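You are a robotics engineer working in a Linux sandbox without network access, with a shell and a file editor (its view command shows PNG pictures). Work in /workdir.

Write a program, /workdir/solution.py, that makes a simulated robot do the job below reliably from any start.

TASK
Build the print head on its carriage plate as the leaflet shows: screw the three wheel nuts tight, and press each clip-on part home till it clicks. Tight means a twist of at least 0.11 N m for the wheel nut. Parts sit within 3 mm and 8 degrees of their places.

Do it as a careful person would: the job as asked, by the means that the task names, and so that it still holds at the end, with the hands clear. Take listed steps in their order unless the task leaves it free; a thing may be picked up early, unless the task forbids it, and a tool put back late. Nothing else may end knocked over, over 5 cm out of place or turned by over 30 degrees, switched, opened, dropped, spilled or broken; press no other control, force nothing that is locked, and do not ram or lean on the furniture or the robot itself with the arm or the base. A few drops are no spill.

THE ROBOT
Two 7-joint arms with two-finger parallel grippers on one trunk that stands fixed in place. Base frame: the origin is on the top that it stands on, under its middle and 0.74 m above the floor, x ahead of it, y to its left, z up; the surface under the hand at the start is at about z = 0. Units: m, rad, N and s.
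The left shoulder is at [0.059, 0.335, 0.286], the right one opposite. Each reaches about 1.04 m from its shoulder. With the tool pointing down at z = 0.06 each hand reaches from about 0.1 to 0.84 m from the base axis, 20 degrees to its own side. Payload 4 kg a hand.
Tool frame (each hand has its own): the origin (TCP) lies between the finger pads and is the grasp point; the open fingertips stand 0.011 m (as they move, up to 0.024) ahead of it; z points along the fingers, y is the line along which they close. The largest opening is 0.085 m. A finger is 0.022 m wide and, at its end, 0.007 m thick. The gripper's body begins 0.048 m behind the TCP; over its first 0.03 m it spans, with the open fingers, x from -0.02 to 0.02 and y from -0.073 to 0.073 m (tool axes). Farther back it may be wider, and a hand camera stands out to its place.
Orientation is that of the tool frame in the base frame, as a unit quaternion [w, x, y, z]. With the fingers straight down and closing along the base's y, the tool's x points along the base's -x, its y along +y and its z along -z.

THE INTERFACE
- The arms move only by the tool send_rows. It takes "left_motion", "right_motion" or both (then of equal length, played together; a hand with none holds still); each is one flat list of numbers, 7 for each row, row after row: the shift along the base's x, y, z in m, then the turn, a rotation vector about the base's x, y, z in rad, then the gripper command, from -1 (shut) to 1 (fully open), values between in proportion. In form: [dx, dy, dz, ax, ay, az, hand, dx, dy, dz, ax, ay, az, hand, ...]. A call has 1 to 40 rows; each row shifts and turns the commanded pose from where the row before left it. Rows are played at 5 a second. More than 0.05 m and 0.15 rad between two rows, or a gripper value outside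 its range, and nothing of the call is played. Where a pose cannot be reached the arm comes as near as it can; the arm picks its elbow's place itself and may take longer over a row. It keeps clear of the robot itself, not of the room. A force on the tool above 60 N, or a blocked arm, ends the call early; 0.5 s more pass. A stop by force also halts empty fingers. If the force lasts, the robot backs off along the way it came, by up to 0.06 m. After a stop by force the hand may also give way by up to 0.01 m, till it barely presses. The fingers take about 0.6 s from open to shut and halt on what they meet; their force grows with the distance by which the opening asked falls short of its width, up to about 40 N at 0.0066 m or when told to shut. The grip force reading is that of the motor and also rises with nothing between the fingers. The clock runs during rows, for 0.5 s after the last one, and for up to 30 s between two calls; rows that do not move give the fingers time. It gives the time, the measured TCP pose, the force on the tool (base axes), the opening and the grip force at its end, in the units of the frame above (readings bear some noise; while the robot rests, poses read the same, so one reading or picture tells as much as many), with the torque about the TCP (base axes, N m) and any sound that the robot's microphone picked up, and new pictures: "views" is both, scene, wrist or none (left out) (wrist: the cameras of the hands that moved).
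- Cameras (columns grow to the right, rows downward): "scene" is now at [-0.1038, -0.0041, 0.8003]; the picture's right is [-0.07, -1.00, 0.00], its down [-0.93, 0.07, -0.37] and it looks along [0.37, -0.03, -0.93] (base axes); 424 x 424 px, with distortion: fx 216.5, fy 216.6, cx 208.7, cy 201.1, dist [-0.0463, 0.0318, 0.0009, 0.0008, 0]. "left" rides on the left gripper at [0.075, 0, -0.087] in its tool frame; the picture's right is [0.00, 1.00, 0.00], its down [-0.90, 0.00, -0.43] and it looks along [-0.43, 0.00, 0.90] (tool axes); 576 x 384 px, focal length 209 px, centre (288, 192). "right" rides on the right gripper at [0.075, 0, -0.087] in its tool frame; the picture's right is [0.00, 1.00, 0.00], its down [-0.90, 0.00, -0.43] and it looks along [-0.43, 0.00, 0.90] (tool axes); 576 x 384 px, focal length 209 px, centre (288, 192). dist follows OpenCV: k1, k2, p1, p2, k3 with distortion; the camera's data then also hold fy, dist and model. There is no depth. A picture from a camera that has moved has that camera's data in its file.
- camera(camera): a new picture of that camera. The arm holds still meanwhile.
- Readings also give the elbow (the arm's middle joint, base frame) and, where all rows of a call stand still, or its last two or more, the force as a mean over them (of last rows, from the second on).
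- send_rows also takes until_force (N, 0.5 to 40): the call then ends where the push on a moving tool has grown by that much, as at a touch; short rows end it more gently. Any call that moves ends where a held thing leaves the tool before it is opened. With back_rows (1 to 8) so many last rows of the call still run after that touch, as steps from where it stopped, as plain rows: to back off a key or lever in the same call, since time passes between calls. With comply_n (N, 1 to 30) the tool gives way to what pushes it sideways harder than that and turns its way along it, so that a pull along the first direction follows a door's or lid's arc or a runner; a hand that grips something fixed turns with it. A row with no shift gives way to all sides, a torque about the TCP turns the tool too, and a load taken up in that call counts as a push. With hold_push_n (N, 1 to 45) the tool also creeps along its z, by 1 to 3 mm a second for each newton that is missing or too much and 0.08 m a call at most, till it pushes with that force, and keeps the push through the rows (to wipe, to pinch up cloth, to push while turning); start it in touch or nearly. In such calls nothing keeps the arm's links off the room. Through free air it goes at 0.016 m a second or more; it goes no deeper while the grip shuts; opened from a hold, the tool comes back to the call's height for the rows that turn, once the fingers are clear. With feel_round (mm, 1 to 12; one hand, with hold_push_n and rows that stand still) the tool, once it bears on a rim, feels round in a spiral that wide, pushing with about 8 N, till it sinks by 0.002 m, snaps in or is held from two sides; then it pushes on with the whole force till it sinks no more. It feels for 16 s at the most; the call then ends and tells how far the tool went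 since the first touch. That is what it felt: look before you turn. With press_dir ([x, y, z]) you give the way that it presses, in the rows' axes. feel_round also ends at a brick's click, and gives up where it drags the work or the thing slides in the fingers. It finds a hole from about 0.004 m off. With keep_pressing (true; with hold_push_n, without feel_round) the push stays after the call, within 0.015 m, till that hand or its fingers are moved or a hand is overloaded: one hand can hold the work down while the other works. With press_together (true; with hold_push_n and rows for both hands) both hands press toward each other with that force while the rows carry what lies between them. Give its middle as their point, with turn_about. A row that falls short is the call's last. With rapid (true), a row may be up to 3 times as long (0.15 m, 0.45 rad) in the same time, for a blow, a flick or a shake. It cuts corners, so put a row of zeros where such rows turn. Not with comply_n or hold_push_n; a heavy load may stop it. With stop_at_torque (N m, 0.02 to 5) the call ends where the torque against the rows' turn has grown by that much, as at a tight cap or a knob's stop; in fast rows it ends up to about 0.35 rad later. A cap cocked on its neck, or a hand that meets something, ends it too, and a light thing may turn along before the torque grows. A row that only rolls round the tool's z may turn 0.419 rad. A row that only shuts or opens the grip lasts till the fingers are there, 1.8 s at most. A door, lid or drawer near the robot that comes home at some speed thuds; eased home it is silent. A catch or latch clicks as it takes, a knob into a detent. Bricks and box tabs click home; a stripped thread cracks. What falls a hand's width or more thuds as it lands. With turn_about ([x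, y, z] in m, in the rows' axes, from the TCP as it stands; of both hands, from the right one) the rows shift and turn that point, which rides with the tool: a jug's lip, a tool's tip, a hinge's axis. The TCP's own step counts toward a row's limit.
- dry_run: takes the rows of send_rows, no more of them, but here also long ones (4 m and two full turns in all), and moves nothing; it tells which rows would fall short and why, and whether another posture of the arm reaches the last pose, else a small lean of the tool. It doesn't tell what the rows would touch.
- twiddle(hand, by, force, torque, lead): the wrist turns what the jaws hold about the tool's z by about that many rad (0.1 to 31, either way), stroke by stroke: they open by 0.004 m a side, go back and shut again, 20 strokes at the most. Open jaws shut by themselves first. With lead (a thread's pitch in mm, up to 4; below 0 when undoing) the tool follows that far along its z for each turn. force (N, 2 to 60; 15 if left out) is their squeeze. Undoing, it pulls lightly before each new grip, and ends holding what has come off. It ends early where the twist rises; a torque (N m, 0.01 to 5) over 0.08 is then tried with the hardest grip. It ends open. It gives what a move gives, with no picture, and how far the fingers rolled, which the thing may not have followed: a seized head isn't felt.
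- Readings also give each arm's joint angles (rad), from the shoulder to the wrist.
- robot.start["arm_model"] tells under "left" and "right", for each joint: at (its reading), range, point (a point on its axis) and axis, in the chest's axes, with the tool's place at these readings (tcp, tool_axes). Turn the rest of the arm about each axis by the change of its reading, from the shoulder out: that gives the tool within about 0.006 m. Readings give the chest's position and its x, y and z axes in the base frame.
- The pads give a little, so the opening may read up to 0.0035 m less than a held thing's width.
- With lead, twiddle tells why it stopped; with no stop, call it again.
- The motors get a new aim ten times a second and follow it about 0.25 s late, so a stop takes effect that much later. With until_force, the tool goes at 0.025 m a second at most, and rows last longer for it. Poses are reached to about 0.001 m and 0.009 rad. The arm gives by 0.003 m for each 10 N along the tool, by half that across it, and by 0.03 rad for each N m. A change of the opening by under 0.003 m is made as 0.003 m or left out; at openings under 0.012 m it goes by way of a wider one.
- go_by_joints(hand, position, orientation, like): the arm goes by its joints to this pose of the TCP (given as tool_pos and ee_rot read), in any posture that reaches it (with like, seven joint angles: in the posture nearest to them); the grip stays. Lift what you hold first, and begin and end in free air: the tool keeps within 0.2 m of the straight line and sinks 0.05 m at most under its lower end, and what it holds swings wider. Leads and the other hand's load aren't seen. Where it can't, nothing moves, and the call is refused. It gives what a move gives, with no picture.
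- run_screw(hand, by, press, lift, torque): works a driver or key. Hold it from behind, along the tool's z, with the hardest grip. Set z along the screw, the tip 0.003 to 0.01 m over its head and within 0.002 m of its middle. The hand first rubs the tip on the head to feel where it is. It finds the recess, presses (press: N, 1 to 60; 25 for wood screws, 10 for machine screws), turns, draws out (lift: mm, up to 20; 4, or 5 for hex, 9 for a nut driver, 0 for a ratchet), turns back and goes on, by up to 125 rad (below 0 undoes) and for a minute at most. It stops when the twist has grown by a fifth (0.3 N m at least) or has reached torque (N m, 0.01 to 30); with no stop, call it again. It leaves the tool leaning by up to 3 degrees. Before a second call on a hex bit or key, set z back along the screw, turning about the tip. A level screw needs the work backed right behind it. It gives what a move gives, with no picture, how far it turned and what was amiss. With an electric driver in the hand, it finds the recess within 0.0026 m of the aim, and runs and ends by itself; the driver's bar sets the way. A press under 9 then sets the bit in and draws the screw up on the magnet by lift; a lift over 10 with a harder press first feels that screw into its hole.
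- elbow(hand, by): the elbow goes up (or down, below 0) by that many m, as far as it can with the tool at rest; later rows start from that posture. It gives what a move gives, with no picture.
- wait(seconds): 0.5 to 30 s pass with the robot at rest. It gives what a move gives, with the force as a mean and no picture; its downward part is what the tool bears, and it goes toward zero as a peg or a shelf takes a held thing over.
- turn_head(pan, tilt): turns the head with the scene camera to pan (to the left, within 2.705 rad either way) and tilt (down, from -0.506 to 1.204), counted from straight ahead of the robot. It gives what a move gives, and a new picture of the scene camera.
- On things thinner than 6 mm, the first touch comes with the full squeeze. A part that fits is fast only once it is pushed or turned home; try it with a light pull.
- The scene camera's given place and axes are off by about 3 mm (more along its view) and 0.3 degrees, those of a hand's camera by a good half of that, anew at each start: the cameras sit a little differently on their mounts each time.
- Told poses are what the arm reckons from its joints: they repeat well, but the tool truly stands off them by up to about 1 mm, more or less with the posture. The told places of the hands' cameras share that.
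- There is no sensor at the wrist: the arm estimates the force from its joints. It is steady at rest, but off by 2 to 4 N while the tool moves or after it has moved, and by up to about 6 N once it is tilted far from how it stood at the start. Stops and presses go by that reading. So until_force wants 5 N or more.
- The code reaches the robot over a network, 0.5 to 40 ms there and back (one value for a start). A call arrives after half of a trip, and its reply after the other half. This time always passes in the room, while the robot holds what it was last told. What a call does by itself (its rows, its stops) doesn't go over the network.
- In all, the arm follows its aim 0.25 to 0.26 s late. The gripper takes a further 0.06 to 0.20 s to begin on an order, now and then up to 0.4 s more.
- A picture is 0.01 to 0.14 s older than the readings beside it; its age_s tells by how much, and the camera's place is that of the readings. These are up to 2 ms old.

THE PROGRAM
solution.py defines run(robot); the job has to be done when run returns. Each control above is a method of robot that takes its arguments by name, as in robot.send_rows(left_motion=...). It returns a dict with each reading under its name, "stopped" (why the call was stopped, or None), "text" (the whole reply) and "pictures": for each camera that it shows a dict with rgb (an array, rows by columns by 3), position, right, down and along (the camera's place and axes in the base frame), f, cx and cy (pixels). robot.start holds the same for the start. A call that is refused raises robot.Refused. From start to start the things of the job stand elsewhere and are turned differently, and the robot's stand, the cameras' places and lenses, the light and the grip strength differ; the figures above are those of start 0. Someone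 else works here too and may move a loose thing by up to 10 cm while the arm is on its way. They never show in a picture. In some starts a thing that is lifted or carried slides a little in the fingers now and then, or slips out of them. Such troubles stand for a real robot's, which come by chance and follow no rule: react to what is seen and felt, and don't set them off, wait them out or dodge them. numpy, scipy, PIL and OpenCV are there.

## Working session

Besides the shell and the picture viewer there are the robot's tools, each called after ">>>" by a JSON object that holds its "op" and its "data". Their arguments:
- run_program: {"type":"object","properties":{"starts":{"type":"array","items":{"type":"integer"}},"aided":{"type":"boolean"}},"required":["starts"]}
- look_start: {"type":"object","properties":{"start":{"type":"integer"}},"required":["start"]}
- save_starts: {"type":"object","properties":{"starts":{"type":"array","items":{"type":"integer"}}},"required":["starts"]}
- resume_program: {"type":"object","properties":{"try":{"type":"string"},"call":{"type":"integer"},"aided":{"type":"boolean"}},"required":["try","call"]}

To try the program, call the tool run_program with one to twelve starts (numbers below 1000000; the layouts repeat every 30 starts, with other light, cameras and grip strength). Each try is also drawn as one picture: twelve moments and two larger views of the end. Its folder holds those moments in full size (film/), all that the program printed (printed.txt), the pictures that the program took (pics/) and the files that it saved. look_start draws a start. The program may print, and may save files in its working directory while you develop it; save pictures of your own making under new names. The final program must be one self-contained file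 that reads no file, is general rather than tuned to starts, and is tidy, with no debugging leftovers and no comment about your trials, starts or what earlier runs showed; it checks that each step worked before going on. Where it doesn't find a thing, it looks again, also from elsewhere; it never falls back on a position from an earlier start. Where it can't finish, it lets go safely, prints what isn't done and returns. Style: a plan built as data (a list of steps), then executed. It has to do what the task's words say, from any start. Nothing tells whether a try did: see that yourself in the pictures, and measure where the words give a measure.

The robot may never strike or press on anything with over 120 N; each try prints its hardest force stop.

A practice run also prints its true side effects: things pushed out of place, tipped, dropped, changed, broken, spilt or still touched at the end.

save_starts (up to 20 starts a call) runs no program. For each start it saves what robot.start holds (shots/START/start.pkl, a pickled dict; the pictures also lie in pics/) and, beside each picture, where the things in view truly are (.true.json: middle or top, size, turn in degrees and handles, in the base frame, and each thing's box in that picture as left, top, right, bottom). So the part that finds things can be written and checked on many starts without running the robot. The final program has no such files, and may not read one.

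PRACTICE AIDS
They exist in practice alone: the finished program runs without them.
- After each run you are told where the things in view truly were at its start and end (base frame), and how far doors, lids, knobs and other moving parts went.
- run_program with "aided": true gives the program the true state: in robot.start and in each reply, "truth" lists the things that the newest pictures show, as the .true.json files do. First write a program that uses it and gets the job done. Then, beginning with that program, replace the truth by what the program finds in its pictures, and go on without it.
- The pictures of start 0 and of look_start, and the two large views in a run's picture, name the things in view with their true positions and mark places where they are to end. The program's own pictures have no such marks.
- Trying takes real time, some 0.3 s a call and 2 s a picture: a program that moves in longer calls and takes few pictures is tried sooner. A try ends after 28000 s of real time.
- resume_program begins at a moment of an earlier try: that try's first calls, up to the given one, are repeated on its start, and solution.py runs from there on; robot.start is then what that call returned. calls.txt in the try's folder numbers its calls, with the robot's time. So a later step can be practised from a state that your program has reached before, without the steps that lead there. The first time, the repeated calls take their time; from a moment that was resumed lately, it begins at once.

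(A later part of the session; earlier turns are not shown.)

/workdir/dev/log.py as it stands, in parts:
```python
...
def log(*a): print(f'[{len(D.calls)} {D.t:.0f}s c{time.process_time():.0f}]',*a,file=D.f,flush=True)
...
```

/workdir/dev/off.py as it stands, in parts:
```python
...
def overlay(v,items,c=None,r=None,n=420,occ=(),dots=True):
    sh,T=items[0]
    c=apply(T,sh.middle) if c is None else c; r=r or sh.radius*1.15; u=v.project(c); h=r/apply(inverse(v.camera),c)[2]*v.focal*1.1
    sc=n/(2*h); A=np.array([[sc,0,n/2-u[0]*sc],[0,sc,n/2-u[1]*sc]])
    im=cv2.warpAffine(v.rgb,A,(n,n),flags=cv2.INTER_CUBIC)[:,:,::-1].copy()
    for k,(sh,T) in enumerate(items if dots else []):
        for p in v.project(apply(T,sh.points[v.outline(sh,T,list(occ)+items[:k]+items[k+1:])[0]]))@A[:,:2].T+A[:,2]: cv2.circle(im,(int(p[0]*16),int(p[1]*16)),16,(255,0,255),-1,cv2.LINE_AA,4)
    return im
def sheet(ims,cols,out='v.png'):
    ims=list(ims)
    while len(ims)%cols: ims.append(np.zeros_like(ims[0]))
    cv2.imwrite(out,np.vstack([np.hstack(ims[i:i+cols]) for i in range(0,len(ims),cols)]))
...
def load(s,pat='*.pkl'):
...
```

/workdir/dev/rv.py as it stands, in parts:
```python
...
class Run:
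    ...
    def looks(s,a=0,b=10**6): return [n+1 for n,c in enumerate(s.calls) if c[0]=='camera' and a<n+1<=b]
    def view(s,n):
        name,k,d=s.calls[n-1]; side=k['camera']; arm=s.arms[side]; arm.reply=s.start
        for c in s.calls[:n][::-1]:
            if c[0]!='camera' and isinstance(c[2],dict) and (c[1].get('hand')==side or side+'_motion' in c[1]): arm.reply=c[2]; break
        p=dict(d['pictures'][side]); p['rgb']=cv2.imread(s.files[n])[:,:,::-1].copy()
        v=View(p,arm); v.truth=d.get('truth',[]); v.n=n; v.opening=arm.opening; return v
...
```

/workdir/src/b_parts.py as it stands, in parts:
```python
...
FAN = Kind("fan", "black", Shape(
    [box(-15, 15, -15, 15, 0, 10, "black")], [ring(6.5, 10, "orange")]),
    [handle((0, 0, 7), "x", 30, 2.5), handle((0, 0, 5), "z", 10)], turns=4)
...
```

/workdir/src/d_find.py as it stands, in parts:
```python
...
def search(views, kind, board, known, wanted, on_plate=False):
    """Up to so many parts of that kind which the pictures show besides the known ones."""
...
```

```bash
cd /workdir && sed -n 186,400p runs/015_start25/log.txt | cut -c1-220
```

```text
[276 1032s c142] ===== 9 saddle
[279 1040s c142] examined saddle [  99.29 -210.13   15.71] up [-0.  0.  1.] score 0.53 moved 1.3 | truth off [-0.71  0.87 -0.29] yaw 1 tilt 0
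[279 1040s c142] take right DETOUR up->[-0.  0.  1.] cost 8.5 lean 38 slide 7.5 depth 3.0 w 57 open 69
[281 1046s c142]   lower True [-0.44 -0.39 -0.3 ] turn [-0.29 -0.11  0.15]
[282 1046s c143]   take look 0.31 area 3421
[284 1049s c143]   width 0.0574 joints [ 0.82  0.57 -0.23  2.29 -0.02  0.93 -0.22]
[284 1049s c143] set down
[287 1057s c143]   lower False [ 0.48 -0.35  3.82] turn [-0.25 -0.16 -0.12]
[289 1060s c143]   at saddle [ 416.2  -214.89   24.8 ] up [-0. -0.  1.] score 0.30
[291 1064s c143] examined saddle [ 414.94 -215.04   24.76] up [ 0. -0.  1.] score 0.66 moved 1.3 | truth off [-0.06  0.96 -0.24] yaw 0 tilt 0
[291 1064s c143] take right direct cost 0.3 lean 0 slide 0.0 depth 3.0 w 27 open 39
[293 1069s c143]   lower True [ 0.29 -0.22 -1.36] turn [ 0.17 -0.18 -0.06]
[294 1069s c143]   take look 0.53 area 4654
[296 1070s c143]   hold [ 0.38 -0.33  0.01] y -0.32 agree 0.47/248 like 0.57
[297 1072s c143]   width 0.027 joints [ 0.52  0.47  0.28  2.06 -0.22  0.64 -0.84]
[299 1075s c143]   hold [ 1.24 -0.35  0.02] y -0.68 agree 0.32/256 like 0.44
[299 1075s c143]   seat [ 0.   -0.05 -0.01  0.    0.    0.13]
[301 1078s c143]   touch rel [1.12 0.61 3.01] F [-0.7 -1.1  0.8] clicks 0 w 0.027
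[303 1081s c143]   press 25 peak 19.8 rel [1.02 0.81 2.91] F [0.8 0.3 2.1] clicks 0 w 0.027
[305 1084s c143]   touch rel [1.12 0.21 2.91] F [ 0.2 -1.5  1. ] clicks 0 w 0.027
[307 1086s c143]   press 25 peak 19.7 rel [1.02 0.41 2.81] F [ 1.3 -0.9  1.9] clicks 0 w 0.027
[309 1088s c143]   touch rel [-2.18 -0.39  5.71] F [-0.4 -1.2  1.2] clicks 0 w 0.027
[311 1091s c143]   press 25 peak 20.1 rel [-2.58 -0.29  4.91] F [-0.6 -1.   0.6] clicks 0 w 0.027
[313 1094s c143]   touch rel [ 0.92 -0.59  2.41] F [0.2 0.1 1.7] clicks 0 w 0.027
[315 1096s c143]   press 25 peak 20.9 rel [ 0.82 -0.29  2.41] F [1.5 0.4 3.4] clicks 0 w 0.027
[317 1099s c143]   touch rel [0.92 0.21 2.51] F [ 2.1 -2.9  1.4] clicks 0 w 0.027
[319 1101s c143]   press 25 peak 20.7 rel [0.82 0.81 2.41] F [ 1.9 -3.1  3.2] clicks 0 w 0.027
[321 1104s c143]   touch rel [1.22 0.01 2.31] F [ 0.2 -1.3  1. ] clicks 0 w 0.027
[323 1106s c143]   press 25 peak 20.8 rel [1.42 0.31 2.31] F [ 0.8 -1.7  2.9] clicks 0 w 0.027
[325 1109s c143]   touch rel [-2.88 -0.09  4.71] F [ 0.4 -1.2  2.2] clicks 0 w 0.027
[327 1111s c143]   press 25 peak 19.3 rel [-2.88  0.01  4.21] F [ 0.2 -1.4  1.6] clicks 0 w 0.027
[328 1112s c143] !! no mount saddle
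[328 1112s c143] set down
[331 1120s c143]   lower False [0.1  0.59 3.75] turn [-0.04 -0.12 -0.06]
[333 1123s c143]   at saddle [ 415.8 -213.9   24.8] up [ 0. -0.  1.] score 0.30
[341 1140s c143] looked around 4
[341 1140s c146] examined saddle [ 414.26 -212.88   24.59] up [-0.  0.  1.] score 0.61 moved 1.8 | truth off [-0.74  0.12 -0.41] yaw -0 tilt 0
[341 1140s c146] take right direct cost 0.7 lean 0 slide -0.0 depth 3.0 w 27 open 39
[343 1148s c146]   lower True [ 0.38 -0.38 -0.79] turn [ 0.17  0.09 -0.05]
[346 1150s c146]   hold [-0.06 -0.04  0.02] y -0.04 agree 0.50/216 like 0.50
[347 1152s c146]   width 0.027 joints [-0.13  0.55 -0.62  2.03  0.48  0.71  1.6 ]
[349 1156s c146]   hold [-0.49  0.38  0.03] y 0.34 agree 0.63/217 like 0.46
[349 1156s c146]   seat [-0.08 -0.69 -0.    0.    0.    0.01]
[351 1159s c146]   touch rel [ 0.33 -0.16  0.73] F [-0.1 -1.4  2.2] clicks 0 w 0.027
[353 1161s c146]   press 25 peak 20.8 rel [ 0.33 -0.06  0.73] F [ 0.2 -1.2  1.7] clicks 0 w 0.027
[357 1166s c146]   touch rel [ 0.63  0.54 10.03] F [-0.5 -0.5  2.2] clicks 0 w 0.0133
[357 1166s c146]   touch_top 0.23
[360 1172s c146]    ~ send_rows stopped in row 2 (right hand): the held thing left the tool; the commanded pose is now the measured one
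[360 1172s c146]   press 54 peak 24.7 rel [1.33 6.84 7.23] F [-0.4 -2.4  2.3] clicks 1 w 0.0118
[361 1174s c146] ===== 10 hot end
[363 1178s c147] examined hot end [ 269.97 -138.74   20.04] up [-0.  0.  1.] score 0.52 moved 1.0 | truth off [-0.03 -0.74  0.04] yaw -0 tilt 0
[363 1178s c147] take right direct cost 1.3 lean -0 slide -0.0 depth 3.0 w 22 open 34
[365 1184s c147]   lower True [ 0.18 -0.56  0.04] turn [ 0.17 -0.19  0.01]
[366 1184s c147]   take look 0.52 area 2622
[368 1186s c147]   hold [-0.03 -0.52  0.02] y -0.52 agree 0.59/229 like 0.53
[369 1188s c147]   width 0.022 joints [ 0.38  0.35 -0.45  2.29  0.29  0.55  0.68]
[371 1192s c147]   hold [-1.41 -0.01  0.  ] y -0.53 agree 0.64/223 like 0.53
[371 1192s c147] !! slid hot end
[371 1192s c147] !! no mount hot end
[371 1192s c147] set down
[374 1200s c147]   lower True [-0.26  0.02  0.59] turn [0.08 0.23 0.06]
[376 1202s c147]   at hot end [ 415.54 -214.51   20.06] up [-0.  0.  1.] score 0.30
[378 1204s c148] examined hot end [ 414.36 -213.73   20.04] up [0. 0. 1.] score 0.46 moved 1.4 | truth off [-0.64  1.27  0.04] yaw -0 tilt 0
[378 1204s c148] take right direct cost 0.3 lean -0 slide -0.0 depth 3.0 w 22 open 34
[380 1210s c148]   lower True [-0.26  0.09  0.24] turn [-0.04 -0.15  0.09]
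[381 1210s c148]   take look 0.46 area 2647
[383 1211s c148]   hold [ 0.03 -0.12  0.02] y -0.12 agree 0.69/231 like 0.52
[384 1213s c148]   width 0.022 joints [ 0.5   0.45  0.25  2.05 -0.18  0.67 -0.84]
[386 1216s c148]   hold [ 0.57 -0.24  0.01] y -0.36 agree 0.61/231 like 0.53
[386 1216s c148]   seat [ 0.15  0.14 -0.   -0.    0.    0.04]
[388 1220s c148]   touch rel [ 0.32 -0.06 -0.22] F [-0.5 -0.6  1.4] clicks 1 w 0.022
[391 1222s c148]   shows_on look 0.50 area 1627
[391 1222s c148] ===== 11 clamp
[399 1241s c148] looked around 4
[399 1241s c149] examined clamp [ 243.97 -324.76   14.5 ] up [0. 0. 1.] score 0.72 moved 1.0 | truth off [-0.03  0.24 -0.5 ] yaw 0 tilt 0
[399 1241s c149] take right DETOUR up->[-0. -0.  1.] cost 6.9 lean 23 slide -0.0 depth 1.3 w 34 open 46
[401 1251s c149]   lower True [-1.15 -0.02 -0.08] turn [ 0.09  0.05 -0.26]
[402 1251s c149]   take look 0.61 area 1463
[404 1254s c149]   width 0.0338 joints [ 0.36  0.38 -0.12  2.39  0.4   0.74  0.28]
[404 1254s c149] set down
[406 1260s c149]   lower True [-0.42  0.41  0.85] turn [-0.18  0.12 -0.04]
[408 1263s c149]   at clamp [ 415.38 -214.08   14.5 ] up [-0. -0.  1.] score 0.30
[416 1280s c150] looked around 4
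[416 1280s c151] examined clamp [ 414.59 -215.37   14.27] up [-0.  0.  1.] score 0.76 moved 1.5 | truth off [-0.41  0.63 -0.73] yaw -0 tilt 0
[416 1280s c151] take right direct cost 0.6 lean 0 slide -0.0 depth 2.5 w 34 open 46
[418 1288s c151]   lower True [ 0.   -0.03  0.13] turn [ 0.17 -0.03  0.06]
[419 1288s c151]   take look 0.56 area 1465
[421 1289s c151]   hold [-0.21  0.    0.01] y -0.0 agree 0.68/78 like 0.67
[422 1291s c151]   width 0.0338 joints [ 0.79  0.52  0.66  2.07 -0.48  0.7  -1.86]
[424 1296s c151]   hold [ 0.23 -0.    0.  ] y 0.0 agree 0.63/78 like 0.41
[424 1296s c151]   seat [-0.05  0.18 -0.   -0.   -0.   -0.06]
[426 1299s c151]   touch rel [ 0.7  -0.64  0.53] F [-0.3 -1.4  1. ] clicks 1 w 0.0338
[428 1302s c151]   press 25 peak 18.0 rel [ 0.5  -0.34 -0.57] F [ 1.9 -2.1  0.2] clicks 2 w 0.0338
[430 1304s c151] ===== 12 shroud
[432 1306s c151] examined shroud [ 367.87 -134.26   27.64] up [-0.  0.  1.] score 0.59 moved 1.6 | truth off [-0.13  0.74 -0.36] yaw -0 tilt 0
[432 1306s c151] take right direct cost 0.4 lean 0 slide -0.0 depth 5.0 w 36 open 48
[434 1310s c151]   lower True [-0.37 -0.64 -0.47] turn [-0.23 -0.23  0.28]
[435 1310s c151]   take look 0.42 area 4203
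[437 1312s c151]   hold [-0.32 -0.66  0.02] y -0.66 agree 0.49/330 like 0.37
[438 1314s c151]   width 0.0361 joints [ 0.62  0.4   0.07  2.06 -0.05  0.68 -0.51]
[440 1316s c151]   hold [0.06 0.46 0.03] y -0.2 agree 0.49/330 like 0.34
[440 1316s c151]   seat [-0.11 -0.26 -0.   -0.    0.   -0.06]
[442 1320s c151]   touch rel [0.2  0.12 0.73] F [ 0.8 -1.   0.1] clicks 2 w 0.0361
[444 1323s c151]   press 25 peak 20.2 rel [0.3  0.22 0.73] F [ 0.8 -0.9 -0.7] clicks 2 w 0.0361
[448 1329s c151]   touch rel [-0.2   0.32 15.73] F [0.2 0.5 1.7] clicks 2 w 0.022
[448 1329s c151]   touch_top 0.24
[450 1332s c151]   press 54 peak 9.6 rel [ 0.2   0.82 10.33] F [-0.2 -0.8  3.1] clicks 3 w 0.0224
[451 1333s c151] ===== 13 fan
[453 1336s c151] examined fan [ 335.66 -194.31   13.96] up [-0. -0.  1.] score 0.69 moved 0.9 | truth off [-0.34  0.69 -0.04] yaw -1 tilt 0
[453 1336s c151] take right direct cost 0.8 lean -0 slide -0.0 depth 2.5 w 30 open 42
[455 1342s c151]   lower True [-0.66  0.01  0.29] turn [ 0.12  0.19 -0.25]
[456 1342s c151]   take look 0.56 area 2466
[458 1343s c151]   hold [-0.18 -0.18  0.01] y -0.18 agree 0.52/115 like 0.63
[459 1345s c151]   width 0.03 joints [ 0.75  0.36  0.37  2.26 -0.24  0.56 -1.28]
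[460 1348s c151]    ~ send_rows stopped in row 14 (right hand): the held thing left the tool; the commanded pose is now the measured one
[463 1353s c151] look_for fan
[472 1371s c152] looked around 4
[472 1371s c152] survey 0
[494 1410s c153] survey 0.7
[516 1451s c155] survey -0.7
[538 1492s c160]   now []
[538 1492s c160] !! the fan has slipped out of the fingers
[538 1492s c160] look_for fan
[538 1492s c160] survey 0
[560 1534s c161] survey 0.7
[572 1560s c161] swing left [ 0.14  0.21  0.51  2.1  -0.14  0.85  0.45]
[583 1578s c163] survey -0.7
[605 1618s c167]   now []
```

```bash
cd /workdir && cat > dev/s1.py <<'EOF'
import glob,re,pickle,numpy as np,os
np.set_printoptions(precision=0,suppress=True)
for d in sorted(glob.glob('runs/01[3-9]_*')+glob.glob('runs/0[2-9]*')):
    if not os.path.exists(d+'/calls.pkl'): continue
    st,calls=pickle.load(open(d+'/calls.pkl','rb')); L=open(d+'/log.txt').read().split('\n')
    b=[np.array(m[1].split(),float)[:2] for l in L if (m:=re.search(r'board left \[(.*?)\]',l))][0]
    for i,l in enumerate(L):
        if 'look_for' in l and any('slipped' in x for x in L[i:i+9]):
            n=int(l[1:].split()[0]); c=[k for k in range(n-4,n) if 'left the tool' in (calls[k][2].get('stopped') or '')]
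            if not c: continue
            k=c[0]; side='left' if 'left_motion' in calls[k][1] else 'right'
            now=[x for x in L[i:i+9] if 'now' in x][0]
            print(d[5:],l.split()[-1],'call',k+1,'rows',len(calls[k][1][side+'_motion'])//7,calls[k][2]['stopped'][:18],'tool-plate',np.array(calls[k][2][side+'_tool_pos'])*1000-np.r_[b,0],'plate',b,now[now.index('now'):][:200])
EOF
python3 dev/s1.py; dmesg 2>/dev/null | tail -5
```

```text
014_start10 wheel call 168 rows 8 stopped in row 4 ( tool-plate [33. 52. 98.] plate [317. 105.] now ['wheel [317.51 289.39  13.99] up [-0.  0.  1.] score 0.68', 'wheel [334.45 206.9   14.  ] up [-0.  0.  1.] score 0.73']
014_start10 probe call 462 rows 4 stopped in row 4 ( tool-plate [137. 218.  86.] plate [317. 105.] now ['probe [457.43 347.09  16.49] up [ 0. -0.  1.] score 0.59']
015_start23 nut call 287 rows 4 stopped in row 4 ( tool-plate [128. 229. 104.] plate [268. 105.] now ['nut [342.08 440.97  15.99] up [0. 0. 1.] score 0.66', 'nut [307.09 386.89  15.99] up [0. 0. 1.] score 0.73', 'nut [396.83 334.95  16.  ] up [0. 0. 1.] score 0.72']
015_start23 fan call 467 rows 12 stopped in row 6 ( tool-plate [   8. -144.  101.] plate [268. 105.] now ['fan [271.38 -26.77  13.95] up [ 0. -0. -1.] score 0.56']
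015_start25 wheel call 113 rows 4 stopped in row 4 ( tool-plate [ 65. 282.  98.] plate [317.   6.] now ['wheel [316.17 135.92  13.98] up [-0.  0.  1.] score 0.71', 'wheel [ 80.99 174.48   5.01] up [ 0. -0.  1.] score 0.55', 'wheel [380.77 288.16  13.98] up [ 0. -0.  1.] score 0.73']
015_start25 fan call 460 rows 14 stopped in row 14  tool-plate [-43.  -1.  89.] plate [317.   6.] now []
015_start29 wheel call 138 rows 14 stopped in row 7 ( tool-plate [-71. 156. 100.] plate [318.   5.] now ['wheel [194.2  176.37   5.  ] up [ 0. -0.  1.] score 0.37']
```

```bash
cd /workdir && cat dev/r1.py dev/off.py; for s in 23 15 29; do echo "--- $s"; grep -n -B6 -A12 '!!' runs/015_start$s/log.txt | cut -c1-200 | head -120; done
```

```text
exec(open('/workdir/dev/rv.py').read())
# usage: r1.py RUN n:x,y,z,r ...
R=Run(sys.argv[1]); ims=[]
for a in sys.argv[2:]:
    if ':' not in a and '_' in a: R=Run(a); continue
    n,c=a.split(':'); c=np.array(c.split(','),float)*MM
    ims.append(overlay(R.view(int(n)),[(SPACER.shape,np.eye(4))],c=c[:3],r=c[3],n=400,dots=False))
sheet(ims,4)
import glob,pickle,time,sys,os
for f in sorted(glob.glob('/workdir/src/*.py')): exec(open(f).read())
np.set_printoptions(precision=2,suppress=True,linewidth=170)
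class FakeArm(Arm):
    def __init__(s,side): s.side=side; s.trim=np.eye(4); s.feet=[shift(0.06,0.33),shift(0.06,-0.33)]
ARMS={s:FakeArm(s) for s in('left','right')}
def LV(f,arms=ARMS):
    d=pickle.load(open(f,'rb')); a=arms[d['side']]; a.reply=d['reply']; v=View(d['reply']['pictures'][d['side']],a); v.d=d; v.truth=d['reply'].get('truth',[]); return v
def show(T): return np.r_[T[:3,3]/MM,np.degrees(turn_of(T))]
def overlay(v,items,c=None,r=None,n=420,occ=(),dots=True):
    sh,T=items[0]
    c=apply(T,sh.middle) if c is None else c; r=r or sh.radius*1.15; u=v.project(c); h=r/apply(inverse(v.camera),c)[2]*v.focal*1.1
    sc=n/(2*h); A=np.array([[sc,0,n/2-u[0]*sc],[0,sc,n/2-u[1]*sc]])
    im=cv2.warpAffine(v.rgb,A,(n,n),flags=cv2.INTER_CUBIC)[:,:,::-1].copy()
    for k,(sh,T) in enumerate(items if dots else []):
        for p in v.project(apply(T,sh.points[v.outline(sh,T,list(occ)+items[:k]+items[k+1:])[0]]))@A[:,:2].T+A[:,2]: cv2.circle(im,(int(p[0]*16),int(p[1]*16)),16,(255,0,255),-1,cv2.LINE_AA,4)
    return im
def sheet(ims,cols,out='v.png'):
    ims=list(ims)
    while len(ims)%cols: ims.append(np.zeros_like(ims[0]))
    cv2.imwrite(out,np.vstack([np.hstack(ims[i:i+cols]) for i in range(0,len(ims),cols)]))
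import json
NAMES={'spacer':'wheel spacer','wheel':'carriage wheel','nut':'wheel nut','saddle':'hot end saddle','hot end':'hot end','clamp':'hot end clamp','shroud':'fan shroud','fan':'hot end fan','guard':'fan guard','blower':'part blower','probe':'bed probe','belt grip':'belt grip'}
ALL=[SPACER,WHEEL,NUT,SADDLE,HOT_END,CLAMP,SHROUD,FAN,GUARD,BLOWER,PROBE,BELT_GRIP]
BYNAME={NAMES[k.name]:k for k in ALL}
S12=[0,3,7,10,14,15,17,19,23,27,28,29]
def tpose(kind,t): return pose(t['centre'])@spin(z=np.radians(t['yaw']))@pose(-kind.shape.middle)
def survey(s,pat='*_s[0-9].pkl'): return [LV(f) for f in sorted(glob.glob(f'/workdir/runs/012_start{s}/'+pat))]
def truths(V):
    T=[]
    for v in V:
        for t in v.truth:
            if not any(u['name']==t['name'] and norm(np.array(t['centre'])-u['centre'])<0.003 for u in T): T.append(t)
    return T
def load(s,pat='*.pkl'):
    V=survey(s,pat)
    for side,a in ARMS.items():
        a.trim=np.eye(4); a.table_colour=table_colour([v for v in V if v.arm is a][:5])
    class J: pass
    js=[]
    for f in glob.glob(f'/workdir/shots/{s%30}/pics/*.true.json'): j=J(); j.truth=json.load(open(f))['things']; js.append(j)
    T=truths(V+js)
    if not any(t['name']=='carriage plate' for t in T): T.append(dict(name='carriage plate',centre=[0,0,0]))
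    return V,T
def loadrun(R):
    fs=sorted(glob.glob(R+'/*.pkl')); V=[LV(f) for f in fs]
    for v,f in zip(V,fs): v.tag=os.path.basename(f)[4:-4]
    P={}
    for side,a in ARMS.items():
        a.trim=np.eye(4); a.table_colour=table_colour([v for v in V if v.arm is a][:4])
        W=[v for v in V if v.arm is a and v.tag=='plate']; P[side]=calibrate(W,shift(0.318,0.005,PLATE_TOP)@spin(z=-np.pi/2))
    return V,P
KEY={k.name.replace(' ',''):k for k in ALL}
--- 23
55-[88 194s c147]   touch rel [-0.17  0.39  0.05] F [0.4 0.7 0.2] clicks 0 w 0.0126
56-[91 196s c147]   shows_on look 0.38 area 230
57-[91 196s c147] ===== 2 spacer
58-[93 203s c150] examined spacer [143.47 327.23   5.  ] up [-0.  0.  1.] score 0.56 moved 1.4 | truth off [-0.53  0.23 -0.  ] yaw 0 tilt 0
59-[93 203s c152] take left DETOUR up->[-0. -0.  1.] cost 9.4 lean 38 slide 7.5 depth 3.0 w 12 open 24
60-[95 211s c152]   lower True [ 0.04 -0.52  0.37] turn [ 0.06 -0.34 -0.12]
61:[99 215s c152] !! the fingers have not closed squarely on the spacer
62-[107 234s c156] looked around 4
63-[107 234s c156] look_for spacer
64-[108 234s c156]   now ['spacer [115.67 372.66   5.  ] up [0. 0. 1.] score 0.78']
65:[108 234s c156] !! the spacer is not where it was
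66-[116 255s c159] looked around 4
67-[116 255s c160] examined spacer [115.32 372.28   5.04] up [ 0. -0.  1.] score 0.78 moved 0.5 | truth off [-0.68  0.28  0.04] yaw 0 tilt 0
68-[116 255s c162] take left DETOUR up->[-0.  0.  1.] cost 10.8 lean 45 slide 4.0 depth 1.8 w 12 open 24
69-[118 270s c162]   lower True [-0.6  -0.56  0.72] turn [ 0.11 -0.1  -0.12]
70-[121 272s c163]    ~ send_rows left hand out of reach, approached as far as the arm can: row 2 (row 2: the arm would meet the robot's body; short by 0.018 m and 0.0 rad)
71-[121 272s c163]   width 0.0126 joints [-0.43  0.82  0.15  2.35 -0.08  0.77  0.15]
72-[121 272s c163] set down
73-[122 273s c163]    ~ send_rows left hand out of reach, approached as far as the arm can: row 1 (row 1: the arm would meet the robot's body; short by 0.019 m and 0.0 rad)
74-[123 274s c163]    ~ send_rows left hand out of reach, approached as far as the arm can: row 1 (row 1: the arm would meet the robot's body; short by 0.031 m and 0.105 rad)
75-[123 274s c163]   !travel off left [376.41 254.81  97.28] [-249.91  123.69  -56.68] [-56.53  -0.2  -56.62] [-0.43  0.82  0.15  2.35 -0.08  0.77  0.15]
76-[124 275s c163]    ~ send_rows left hand out of reach, approached as far as the arm can: row 1 (row 1: the arm would meet the robot's body; short by 0.019 m and 0.0 rad)
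77-[125 276s c163]    ~ send_rows left hand out of reach, approached as far as the arm can: row 1 (row 1: the arm would meet the robot's body; short by 0.028 m and 0.017 rad)
--
101-[152 321s c168]   at spacer [115.47 371.72   5.  ] up [-0. -0.  1.] score 0.30
102-[160 340s c171] looked around 4
103-[160 340s c171] examined spacer [115.96 372.37   5.03] up [0. 0. 1.] score 0.86 moved 0.8 | truth off [-0.04 -0.63  0.03] yaw 0 tilt 0
104-[160 340s c174] take left DETOUR up->[-0. -0.  1.] cost 16.2 lean 38 slide 4.0 depth 1.8 w 12 open 24
105-[161 346s c174]    ~ send_rows left hand out of reach, approached as far as the arm can: row 7 (row 7: the arm would meet the robot's body; short by 0.001 m and 0.122 rad)
106-[161 346s c174]   !travel off left [124.32 379.58  96.35] [21.88  2.72 17.55] [ -5.68  -9.72 118.39] [-0.91  0.66 -0.44  2.25  0.17  1.09  1.69]
107:[162 347s c174] !! the hand is stopped short of the spacer
108-[170 366s c177] looked around 4
109-[170 366s c178] examined spacer [116.01 372.36   5.02] up [0. 0. 1.] score 0.89 moved 0.1 | truth off [ 0.01 -0.64  0.02] yaw 0 tilt 0
110-[170 366s c181] take left DETOUR up->[-0. -0.  1.] cost 18.9 lean 38 slide 4.0 depth 1.8 w 12 open 24
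111-[172 377s c181]   lower True [-1.    0.37  0.22] turn [-0.04 -0.08  0.02]
112-[175 380s c181]    ~ send_rows left hand out of reach, approached as far as the arm can: row 2 (row 2: the arm would meet the robot's body; short by 0.018 m and 0.0 rad)
113-[175 380s c181]   width 0.0126 joints [-0.58  0.72  0.15  2.45 -0.14  0.64  0.17]
114-[175 380s c181] set down
115-[176 381s c181]    ~ send_rows left hand out of reach, approached as far as the arm can: row 1 (row 1: the arm would meet the robot's body; short by 0.018 m and 0.0 rad)
116-[178 388s c181]   lower True [-0.43  1.18 -0.31] turn [-0.18  0.16  0.23]
117-[180 391s c181]   at spacer [367.73 266.14  14.  ] up [-0. -0.  1.] score 0.30
118-[188 410s c181] looked around 4
119-[188 410s c182] examined spacer [367.22 266.45  13.98] up [0. 0. 1.] score 0.76 moved 0.6 | truth off [-0.78  0.45 -0.02] yaw 0 tilt 0
--
188-[283 563s c188]   lower True [-0.39 -0.11 -0.09] turn [-0.   -0.    0.03]
189-[284 563s c188]   take look 0.54 area 1051
190-[286 564s c188]   hold [-0.02  0.23  0.  ] y 0.23 agree 0.58/72 like 0.52
191-[287 566s c188]    ~ send_rows stopped in row 4 (left hand): the held thing left the tool; the commanded pose is now the measured one
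192-[289 569s c188] look_for nut
193-[290 569s c188]   now ['nut [342.08 440.97  15.99] up [0. 0. 1.] score 0.66', 'nut [307.09 386.89  15.99] up [0. 0. 1.] score 0.73', 'nut [396.83 334.95  16.  ] up [0. 0. 1.] score 0.72']
194:[290 569s c188] !! the nut has slipped out of the fingers
195-[292 571s c189] examined nut [396.38 335.15  15.98] up [0. 0. 1.] score 0.75 moved 0.5 | truth off [-0.62  0.15 -0.02] yaw 0 tilt 0
196-[292 571s c189] take left direct cost 0.2 lean -0 slide -0.0 depth 4.0 w 21 open 33
197-[294 576s c189]   lower True [ 0.72 -0.25 -0.48] turn [ 0.04 -0.11 -0.06]
198-[295 576s c189]   take look 0.53 area 1051
199-[297 578s c189]   hold [-0.05 -0.12  0.  ] y -0.12 agree 0.59/72 like 0.47
200-[298 579s c189]   width 0.0192 joints [ 0.14  0.4   0.21  2.16 -0.15  0.59 -0.51]
201-[300 582s c189]   hold [ 0.21 -0.15  0.  ] y -0.27 agree 0.54/72 like 0.34
202-[300 582s c189]   seat [-0.56  0.88 -0.   -0.   -0.    0.05]
203-[302 584s c189]   touch rel [0.   0.1  5.05] F [2.2 0.5 1.3] clicks 0 w 0.0192
204-[305 650s c189]    ~ twiddle fingers rolled: 17.104 | strokes: 6
205-[306 720s c189]    ~ twiddle fingers rolled: 15.708 | strokes: 6
206-[307 757s c189]    ~ twiddle fingers rolled: 4.939 | strokes: 4 | stopped: the twist at the wrist rose to the torque asked for
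--
310-[465 1394s c200]   hold [-0.17  0.57  0.01] y 0.57 agree 0.55/116 like 0.69
311-[466 1395s c200]   width 0.03 joints [ 0.68  0.35  0.29  2.28 -0.2   0.54 -0.63]
312-[467 1397s c200]    ~ send_rows stopped in row 6 (right hand): the held thing left the tool; the commanded pose is now the measured one
313-[467 1397s c200]   !travel off right [225.19 105.49  87.62] [  50.31 -144.09   13.48] [-0.5   0.26  5.15] [ 1.11  0.45  0.23  2.08 -0.15  0.64 -0.87]
314-[469 1400s c200] look_for fan
315-[470 1400s c200]   now ['fan [271.38 -26.77  13.95] up [ 0. -0. -1.] score 0.56']
316:[470 1400s c200] !! the fan has slipped out of the fingers
317-[478 1418s c201] looked around 4
318-[478 1418s c201] examined fan [271.16 -26.25  13.87] up [-0. -0. -1.] score 0.59 moved 0.6 | truth off [ 0.16 -0.25 -0.13] yaw 0 tilt 180
319-[478 1418s c202] take right DETOUR up->[-0. -1.  0.] cost 20.7 lean 30 slide 7.5 depth 1.3 w 30 open 42
320-[480 1427s c202]   lower True [ 0.69 -1.22 -0.59] turn [0.04 0.1  0.02]
321-[481 1427s c202]   take look 0.50 area 2177
322-[483 1430s c202]   width 0.03 joints [ 1.1   0.73 -0.19  1.7   0.44  1.21  0.34]
323-[483 1430s c202] set down
324-[485 1441s c202]   lower True [ 0.87 -0.02  0.1 ] turn [-0.03  0.21 -0.14]
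325-[487 1444s c202]   at fan [347.92 -54.88  24.  ] up [-0. -1. -0.] score 0.30
326-[495 1460s c203] looked around 4
327-[495 1460s c203] examined fan [348.65 -54.47  23.94] up [-1.  0. -0.] score 0.59 moved 0.8 | truth off [ 0.65 -0.47 -0.06] yaw 16 tilt 90
328-[495 1460s c203] take right DETOUR up->[-0. -0.  1.] cost 10.4 lean 30 slide -4.0 depth 2.5 w 30 open 42
--- 15
153-[222 745s c158] examined nut [413.04  98.8   15.91] up [0. 0. 1.] score 0.69 moved 1.0 | truth off [ 0.04 -0.2  -0.09] yaw 0 tilt 0
154-[222 745s c159] take left direct cost 2.5 lean -0 slide 7.5 depth 4.0 w 21 open 33
155-[225 762s c159]   lower True [ 0.62  0.09 -0.81] turn [-0.   -0.12 -0.3 ]
156-[228 764s c159]   hold [ 0.07 -0.02  0.  ] y -0.02 agree 0.24/94 like 0.16
157-[229 765s c159]   width 0.0203 joints [ 0.64  0.53  0.08  1.91 -0.06  0.71 -0.64]
158-[231 768s c159]   hold [-1.31 -0.03  0.  ] y -0.06 agree 0.55/80 like 0.34
159:[231 768s c159] !! slid nut
160:[231 768s c159] !! no mount nut
161-[231 768s c159] set down
162-[234 775s c159]   lower True [-0.16  0.18 -0.19] turn [-0.14  0.09 -0.12]
163-[236 778s c159]   at nut [367.71 116.04  16.  ] up [0. 0. 1.] score 0.30
164-[238 780s c159] examined nut [366.22 114.75  15.98] up [ 0. -0.  1.] score 0.76 moved 2.0 | truth off [ 0.22  0.75 -0.02] yaw 0 tilt 0
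165-[238 780s c159] take left direct cost 0.4 lean -0 slide 0.0 depth 4.0 w 21 open 33
166-[240 785s c159]   lower True [-0.22  0.25 -0.48] turn [-0.02  0.11  0.01]
167-[241 785s c160]   take look 0.50 area 1129
168-[243 786s c160]   hold [ 0.07 -0.    0.  ] y -0.0 agree 0.56/78 like 0.45
169-[244 788s c160]   width 0.0203 joints [ 0.73  0.45  0.16  2.05 -0.12  0.65 -0.9 ]
170-[246 791s c160]   hold [-0.14 -0.5   0.  ] y -0.5 agree 0.59/78 like 0.24
171-[246 791s c160]   seat [ 0.09 -0.09  0.   -0.    0.    0.03]
172-[248 795s c160]   touch rel [0.29 0.2  4.55] F [0.5 0.1 0. ] clicks 0 w 0.0191
--- 29
94-[137 248s c122]   width 0.0235 joints [ 1.3   0.32  0.03  2.4  -0.21  0.67 -0.31]
95-[137 248s c122] set down
96-[138 250s c122]    ~ send_rows stopped in row 7 (left hand): the held thing left the tool; the commanded pose is now the measured one
97-[138 250s c122]   !travel off left [418.74 185.55  99.82] [-171.14  -24.25   -0.02] [ 5.61 -0.53 20.36] [ 0.81  0.41  0.3   2.23 -0.32  0.8  -0.16]
98-[140 253s c122] look_for wheel
99-[141 253s c123]   now ['wheel [194.2  176.37   5.  ] up [ 0. -0.  1.] score 0.37']
100:[141 253s c123] !! the wheel has slipped out of the fingers
101-[142 257s c123] swing left [ 0.18  0.22  0.55  2.1  -0.15  0.86  0.46]
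102-[145 264s c123] examined wheel [194.81 176.82   4.99] up [-0.  0.  1.] score 0.60 moved 0.8 | truth off [ 0.81  0.82 -0.01] yaw 0 tilt 0
103-[145 264s c123] take right direct cost 2.8 lean 0 slide 4.0 depth 3.0 w 24 open 36
104-[147 270s c123]   lower True [ 0.16 -0.37 -0.2 ] turn [-0.12 -0.11 -0.32]
105-[148 270s c123]   take look 0.45 area 1224
106-[150 271s c123]   hold [ 0.03 -0.75  0.  ] y -0.75 agree 0.23/183 like 0.53
107-[151 273s c123]   width 0.0245 joints [ 1.3   0.72 -0.03  1.52  0.02  0.91 -1.44]
108-[153 275s c123]   hold [-0.3   0.5   0.01] y -0.25 agree 0.23/181 like 0.59
109-[153 275s c123]   seat [-0.07  0.71 -0.   -0.    0.    0.12]
110-[155 280s c123]   touch rel [0.14 0.29 0.07] F [ 0.4 -1.   0.8] clicks 0 w 0.0245
111-[158 282s c123]   shows_on look 0.58 area 737
112-[158 282s c123] ===== 6 nut
--
184-[260 988s c135]   touch rel [0.21 1.11 7.86] F [0.2 0.4 1.7] clicks 0 w 0.0067
185-[260 988s c135]   touch_top -0.54
186-[260 988s c135]   tightened True rel [0.21 1.11 7.86] F [0.2 0.4 1.7] clicks 0 w 0.0067
187-[261 989s c135] ===== 9 saddle
188-[263 991s c135] look_for saddle
189-[264 991s c135]   now ['saddle [ 318.3  -121.74   24.76] up [0. 0. 1.] score 0.63']
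190:[264 991s c135] !! the saddle is not where it was
191-[267 1000s c135] examined saddle [ 318.54 -121.53   24.76] up [-0. -0.  1.] score 0.71 moved 0.3 | truth off [ 0.54  0.47 -0.24] yaw 1 tilt 0
192-[267 1000s c135] take right direct cost 0.4 lean 0 slide -0.0 depth 3.0 w 27 open 39
193-[269 1005s c135]   lower True [ 0.05 -0.56 -0.06] turn [-0.35 -0.1  -0.15]
194-[270 1005s c135]   take look 0.49 area 4564
195-[272 1006s c135]   hold [-0.14 -0.04  0.01] y -0.04 agree 0.48/247 like 0.46
196-[273 1008s c135]   width 0.0267 joints [ 0.62  0.4  -0.07  2.17  0.05  0.57 -0.76]
197-[275 1010s c135]   hold [0.53 0.17 0.01] y 0.13 agree 0.46/249 like 0.57
198-[275 1010s c135]   seat [ 0.41  0.29 -0.01 -0.    0.    0.24]
199-[277 1013s c135]   touch rel [ 0.48 -0.66  1.63] F [-0.2 -0.2 -0.1] clicks 0 w 0.0267
200-[279 1016s c135]   press 25 peak 18.1 rel [0.18 0.14 0.93] F [ 0.6  0.6 -0.8] clicks 0 w 0.0267
201-[283 1021s c135]   touch rel [1.78 0.24 9.53] F [ 0.9 -0.5  1.3] clicks 0 w 0.0132
202-[283 1021s c135]   touch_top 0.27
```

```bash
cd /workdir && sed -n 78,101p runs/015_start23/log.txt | cut -c1-230; grep -h "out of reach\|REFUSED\|blocked" runs/01[345]*/log.txt | sed 's/.*(row [0-9]*: //' | cut -c1-50 | sort | uniq -c; grep -l dry_run runs/*/calls.txt | head; grep -c . runs/015_start23/log.txt; grep -h "travel off" runs/015*/log.txt | cut -c1-200
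```

```text
[125 276s c163]   !travel off left [127.3  378.86  97.28] [ -0.8   -0.36 -56.68] [ 0.11 -0.1  -0.12] [-0.43  0.82  0.15  2.35 -0.08  0.77  0.15]
[126 277s c163]   lower True [-0.3  -0.46  0.62] turn [ 0.02 -0.27 -0.12]
[128 280s c163]    ~ send_rows left hand out of reach, approached as far as the arm can: row 2 (row 2: the arm would meet the robot's body; short by 0.018 m and 0.0 rad)
[129 281s c163]    ~ send_rows left hand out of reach, approached as far as the arm can: row 1 (row 1: the arm would meet the robot's body; short by 0.018 m and 0.0 rad)
[129 281s c163]   at spacer [115.37 372.04   5.  ] up [0. 0. 1.] score 0.30
[130 285s c165]    ~ send_rows left hand out of reach, approached as far as the arm can: row 1 (row 1: the arm would meet the robot's body; short by 0.018 m and 0.0 rad)
[131 286s c165]    ~ send_rows left hand out of reach, approached as far as the arm can: row 1 (row 1: the arm would meet the robot's body; short by 0.018 m and 0.0 rad)
[132 286s c165]    ~ send_rows left hand out of reach, approached as far as the arm can: row 1 (row 1: the arm would meet the robot's body; short by 0.027 m and 0.052 rad)
[132 286s c165]   !travel off left [150.68 386.21  95.98] [-23.48  -8.01 -55.38] [   1.77   -4.83 -158.55] [-0.43  0.82  0.15  2.35 -0.08  0.77  0.15]
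[140 300s c165] looked around 4
[140 300s c166] examined spacer [115.71 372.     4.98] up [-0.  0.  1.] score 0.78 moved 0.3 | truth off [-0.29  0.   -0.02] yaw 0 tilt 0
[140 300s c168] take left DETOUR up->[ 0. -0.  1.] cost 12.8 lean 45 slide 4.0 depth 1.8 w 12 open 24
[142 310s c168]   lower True [-1.09  0.78  0.69] turn [-0.12 -0.09 -0.36]
[145 312s c168]    ~ send_rows left hand out of reach, approached as far as the arm can: row 2 (row 2: the arm would meet the robot's body; short by 0.018 m and 0.0 rad)
[145 312s c168]   width 0.0126 joints [-0.55  0.81  0.13  2.34 -0.09  0.78  0.13]
[145 312s c168] set down
[146 313s c168]    ~ send_rows left hand out of reach, approached as far as the arm can: row 1 (row 1: the arm would meet the robot's body; short by 0.018 m and 0.0 rad)
[147 314s c168]    ~ send_rows left hand out of reach, approached as far as the arm can: row 1 (row 1: the arm would meet the robot's body; short by 0.031 m and 0.105 rad)
[147 314s c168]   !travel off left [393.66 112.67  97.24] [-267.76  268.13  -55.44] [-70.92  -0.22 -70.98] [-0.55  0.81  0.13  2.34 -0.09  0.78  0.13]
[148 315s c168]    ~ send_rows left hand out of reach, approached as far as the arm can: row 1 (row 1: the arm would meet the robot's body; short by 0.018 m and 0.0 rad)
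[149 316s c168]    ~ send_rows left hand out of reach, approached as far as the arm can: row 1 (row 1: the arm would meet the robot's body; short by 0.027 m and 0.017 rad)
[149 316s c168]   !travel off left [126.79 380.02  97.24] [ -0.89   0.78 -55.44] [-0.12 -0.09 -0.36] [-0.55  0.81  0.13  2.34 -0.09  0.78  0.13]
[150 318s c168]   lower True [-0.29 -0.22  0.99] turn [-0.19  0.09 -0.06]
[152 321s c168]   at spacer [115.47 371.72   5.  ] up [-0. -0.  1.] score 0.30
      1 the arm would meet the robot's body; short by 0.00
     12 the arm would meet the robot's body; short by 0.01
      3 the arm would meet the robot's body; short by 0.02
      2 the arm would meet the robot's body; short by 0.03
runs/006_start22/calls.txt
410
[123 274s c163]   !travel off left [376.41 254.81  97.28] [-249.91  123.69  -56.68] [-56.53  -0.2  -56.62] [-0.43  0.82  0.15  2.35 -0.08  0.77  0.15]
[125 276s c163]   !travel off left [127.3  378.86  97.28] [ -0.8   -0.36 -56.68] [ 0.11 -0.1  -0.12] [-0.43  0.82  0.15  2.35 -0.08  0.77  0.15]
[132 286s c165]   !travel off left [150.68 386.21  95.98] [-23.48  -8.01 -55.38] [   1.77   -4.83 -158.55] [-0.43  0.82  0.15  2.35 -0.08  0.77  0.15]
[147 314s c168]   !travel off left [393.66 112.67  97.24] [-267.76  268.13  -55.44] [-70.92  -0.22 -70.98] [-0.55  0.81  0.13  2.34 -0.09  0.78  0.13]
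[149 316s c168]   !travel off left [126.79 380.02  97.24] [ -0.89   0.78 -55.44] [-0.12 -0.09 -0.36] [-0.55  0.81  0.13  2.34 -0.09  0.78  0.13]
[161 346s c174]   !travel off left [124.32 379.58  96.35] [21.88  2.72 17.55] [ -5.68  -9.72 118.39] [-0.91  0.66 -0.44  2.25  0.17  1.09  1.69]
[467 1397s c200]   !travel off right [225.19 105.49  87.62] [  50.31 -144.09   13.48] [-0.5   0.26  5.15] [ 1.11  0.45  0.23  2.08 -0.15  0.64 -0.87]
[138 250s c122]   !travel off left [418.74 185.55  99.82] [-171.14  -24.25   -0.02] [ 5.61 -0.53 20.36] [ 0.81  0.41  0.3   2.23 -0.32  0.8  -0.16]
```

```bash
cd /workdir && export OPENBLAS_NUM_THREADS=1 && python3 - <<'EOF'
exec(open('dev/rv.py').read())
R=Run('015_start25'); ns=R.looks(460,473); print(ns)
sheet([overlay(R.view(n),[(FAN.shape,np.eye(4))],c=np.array([0.295,0.005,0.04]),r=0.085,n=400,dots=False) for n in ns],3)
EOF
```

```text
[464, 466, 468, 470, 472]
```

View /workdir/v.png

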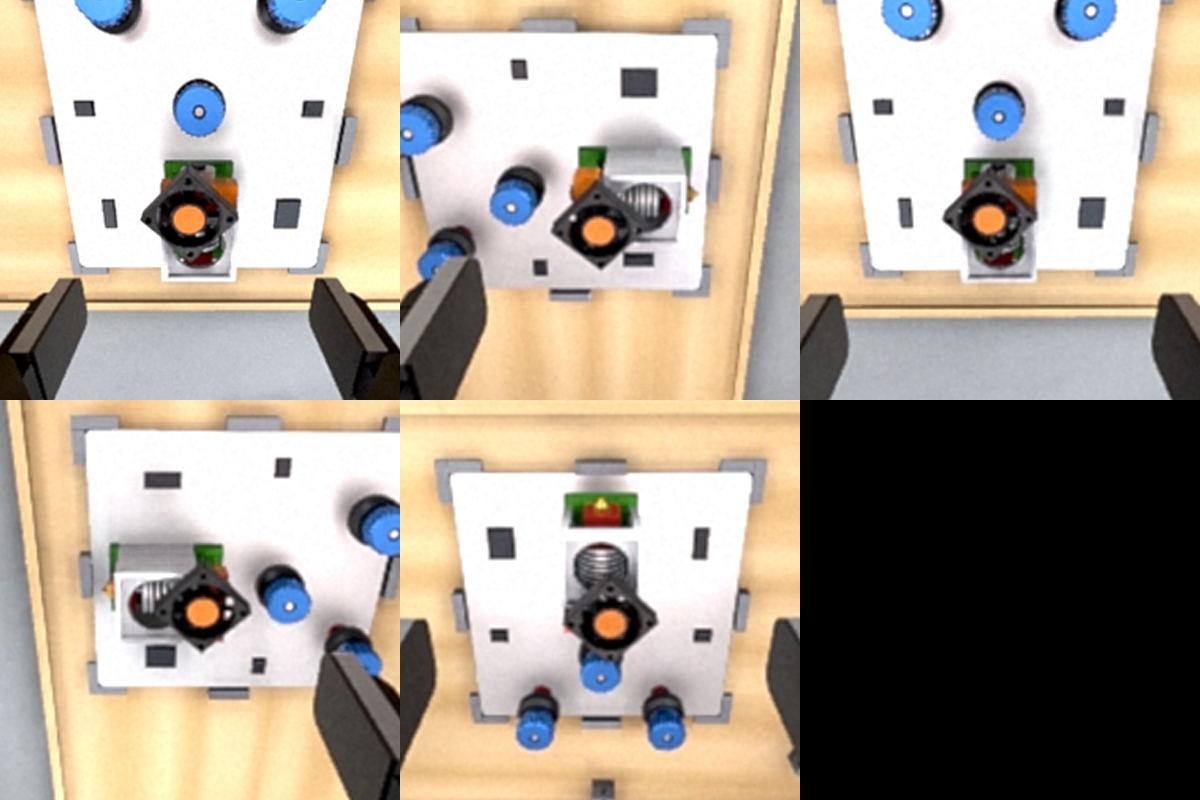

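```bash
cd /workdir && grep -n dry_run runs/006_start22/calls.txt | head -3 | cut -c1-300; grep -n -i -A3 "dry" runs/006_start22/printed.txt | head -20 | cut -c1-400; grep -n "dry_run" -B2 -A6 runs/006_start22/solution.py | head -40
```

```text
123:123 139.3 s dry_run
87-        for n,c in parts.items():
88-            look(h,c,yaw,0.025,0.05,f'{n}{k}')
89:    o=robot.dry_run(left_motion=[0,0,0.1,0,0,-3,1]); print(o.keys(),o['text'])
```

```bash
cd /workdir && grep -n -A6 "dict_keys" runs/006_start22/printed.txt | tail -12 | cut -c1-600; python3 - <<'EOF'
import pickle
st,calls=pickle.load(open('/workdir/runs/015_start23/calls.pkl','rb'))
d=calls[120][2]; print(d.keys()); print(d['text'][:900]); print(d['stopped'])
print(st['arm_model']['left'])
EOF
```

```text
102:dict_keys(['stopped', 'text', 'left hand would fall short', 'truth', 'pictures']) left hand would fall short: row 1 (row 1: joint 6, 7 at its end (1 is at the shoulder); short by 0.018 m and 0.559 rad; another posture of the arm reaches the last pose)
dict_keys(['stopped', 'text', 'time_s', 'left_tool_pos', 'left_ee_rot', 'left_ft_force', 'left_moment', 'left_grip_width', 'left_grip_force', 'left_joint angles', 'left_elbow', 'left hand out of reach, approached as far as the arm can', 'right_tool_pos', 'right_ee_rot', 'right_ft_force', 'right_moment', 'right_grip_width', 'right_grip_force', 'right_joint angles', 'right_elbow', "left joints allow a turn about the tool's z of", 'chest position', 'chest axes', 'head pan, tilt', 'truth', 'pictures'])
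time_s: 272.1
left_tool_pos: [0.1265, 0.3786, 0.0407]
left_ee_rot: [0.094, 0.895, 0.23, -0.372]
left_ft_force: [-1.7, -1.1, 0.9]
left_moment: [-0.01, -0.3, -0.09]
left_grip_width: 0.0126
left_grip_force: 44.2
left_joint angles: [-0.429, 0.82, 0.147, 2.346, -0.077, 0.771, 0.15]
left_elbow: [0.338, 0.4631, 0.572]
left hand out of reach, approached as far as the arm can: row 2 (row 2: the arm would meet the robot's body; short by 0.018 m and 0.0 rad)
right_tool_pos: [0.3691, -0.4211, 0.1805]
right_ee_rot: [0.0, 1.0, 0.001, 0.0]
right_ft_force: [1.4, -0.8, 0.8]
right_moment: [0.29, 0.0, 0.05]
right_grip_width: 0.0237
right_grip_force: 0.1
right_joint angles: [-0.113, 0.204, 0.209, 2.093, -0.058, 0.85, 0.358]
right_elbow: [0.1451, -0.3449, 0.6977]
left joints allow a turn about the tool's z of: [0.0, -0.175]
chest position: [-0.0001, -0.0, 0.2859]
chest axes: [[1.0, 0.0, 0.0], [0.0, 1.0, 0.0]
None
{'at': [0.0761, 0.13963, 0.61052, 1.46852, -0.07924, 1.55945, -2.60979], 'range': [[-3.05433, 3.05433], [-2.19911, 2.19911], [-3.05433, 3.05433], [0.03491, 2.53073], [-3.05433, 3.05433], [-2.04204, 2.04204], [-3.05433, 3.05433]], 'point': [[0.06, 0.33, -0.1283], [0.0604, 0.3354, 0.0], [0.0901, 0.3395, 0.2084], [0.1225, 0.3318, 0.4162], [0.3055, 0.4318, 0.4131], [0.3969, 0.4853, 0.4118], [0.3968, 0.4851, 0.2443]], 'axis': [[0.0, 0.0, -1.0], [0.076, 0.9971, 0.0], [0.1388, -0.0106, 0.9903], [-0.5038, 0.8601, 0.0798], [0.8623, 0.5062, -0.0124], [-0.5062, 0.8624, 0.0007], [-0.0013, 0.0001, -1.0]], 'slides': [False, False, False, False, False, False, False], 'tcp': [0.3966, 0.4852, 0.1023], 'tool_axes': [[-1.0, 0.001, 0.0013], [0.001, 1.0, 0.0001], [-0.0013, 0.0001, -1.0]]}
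```

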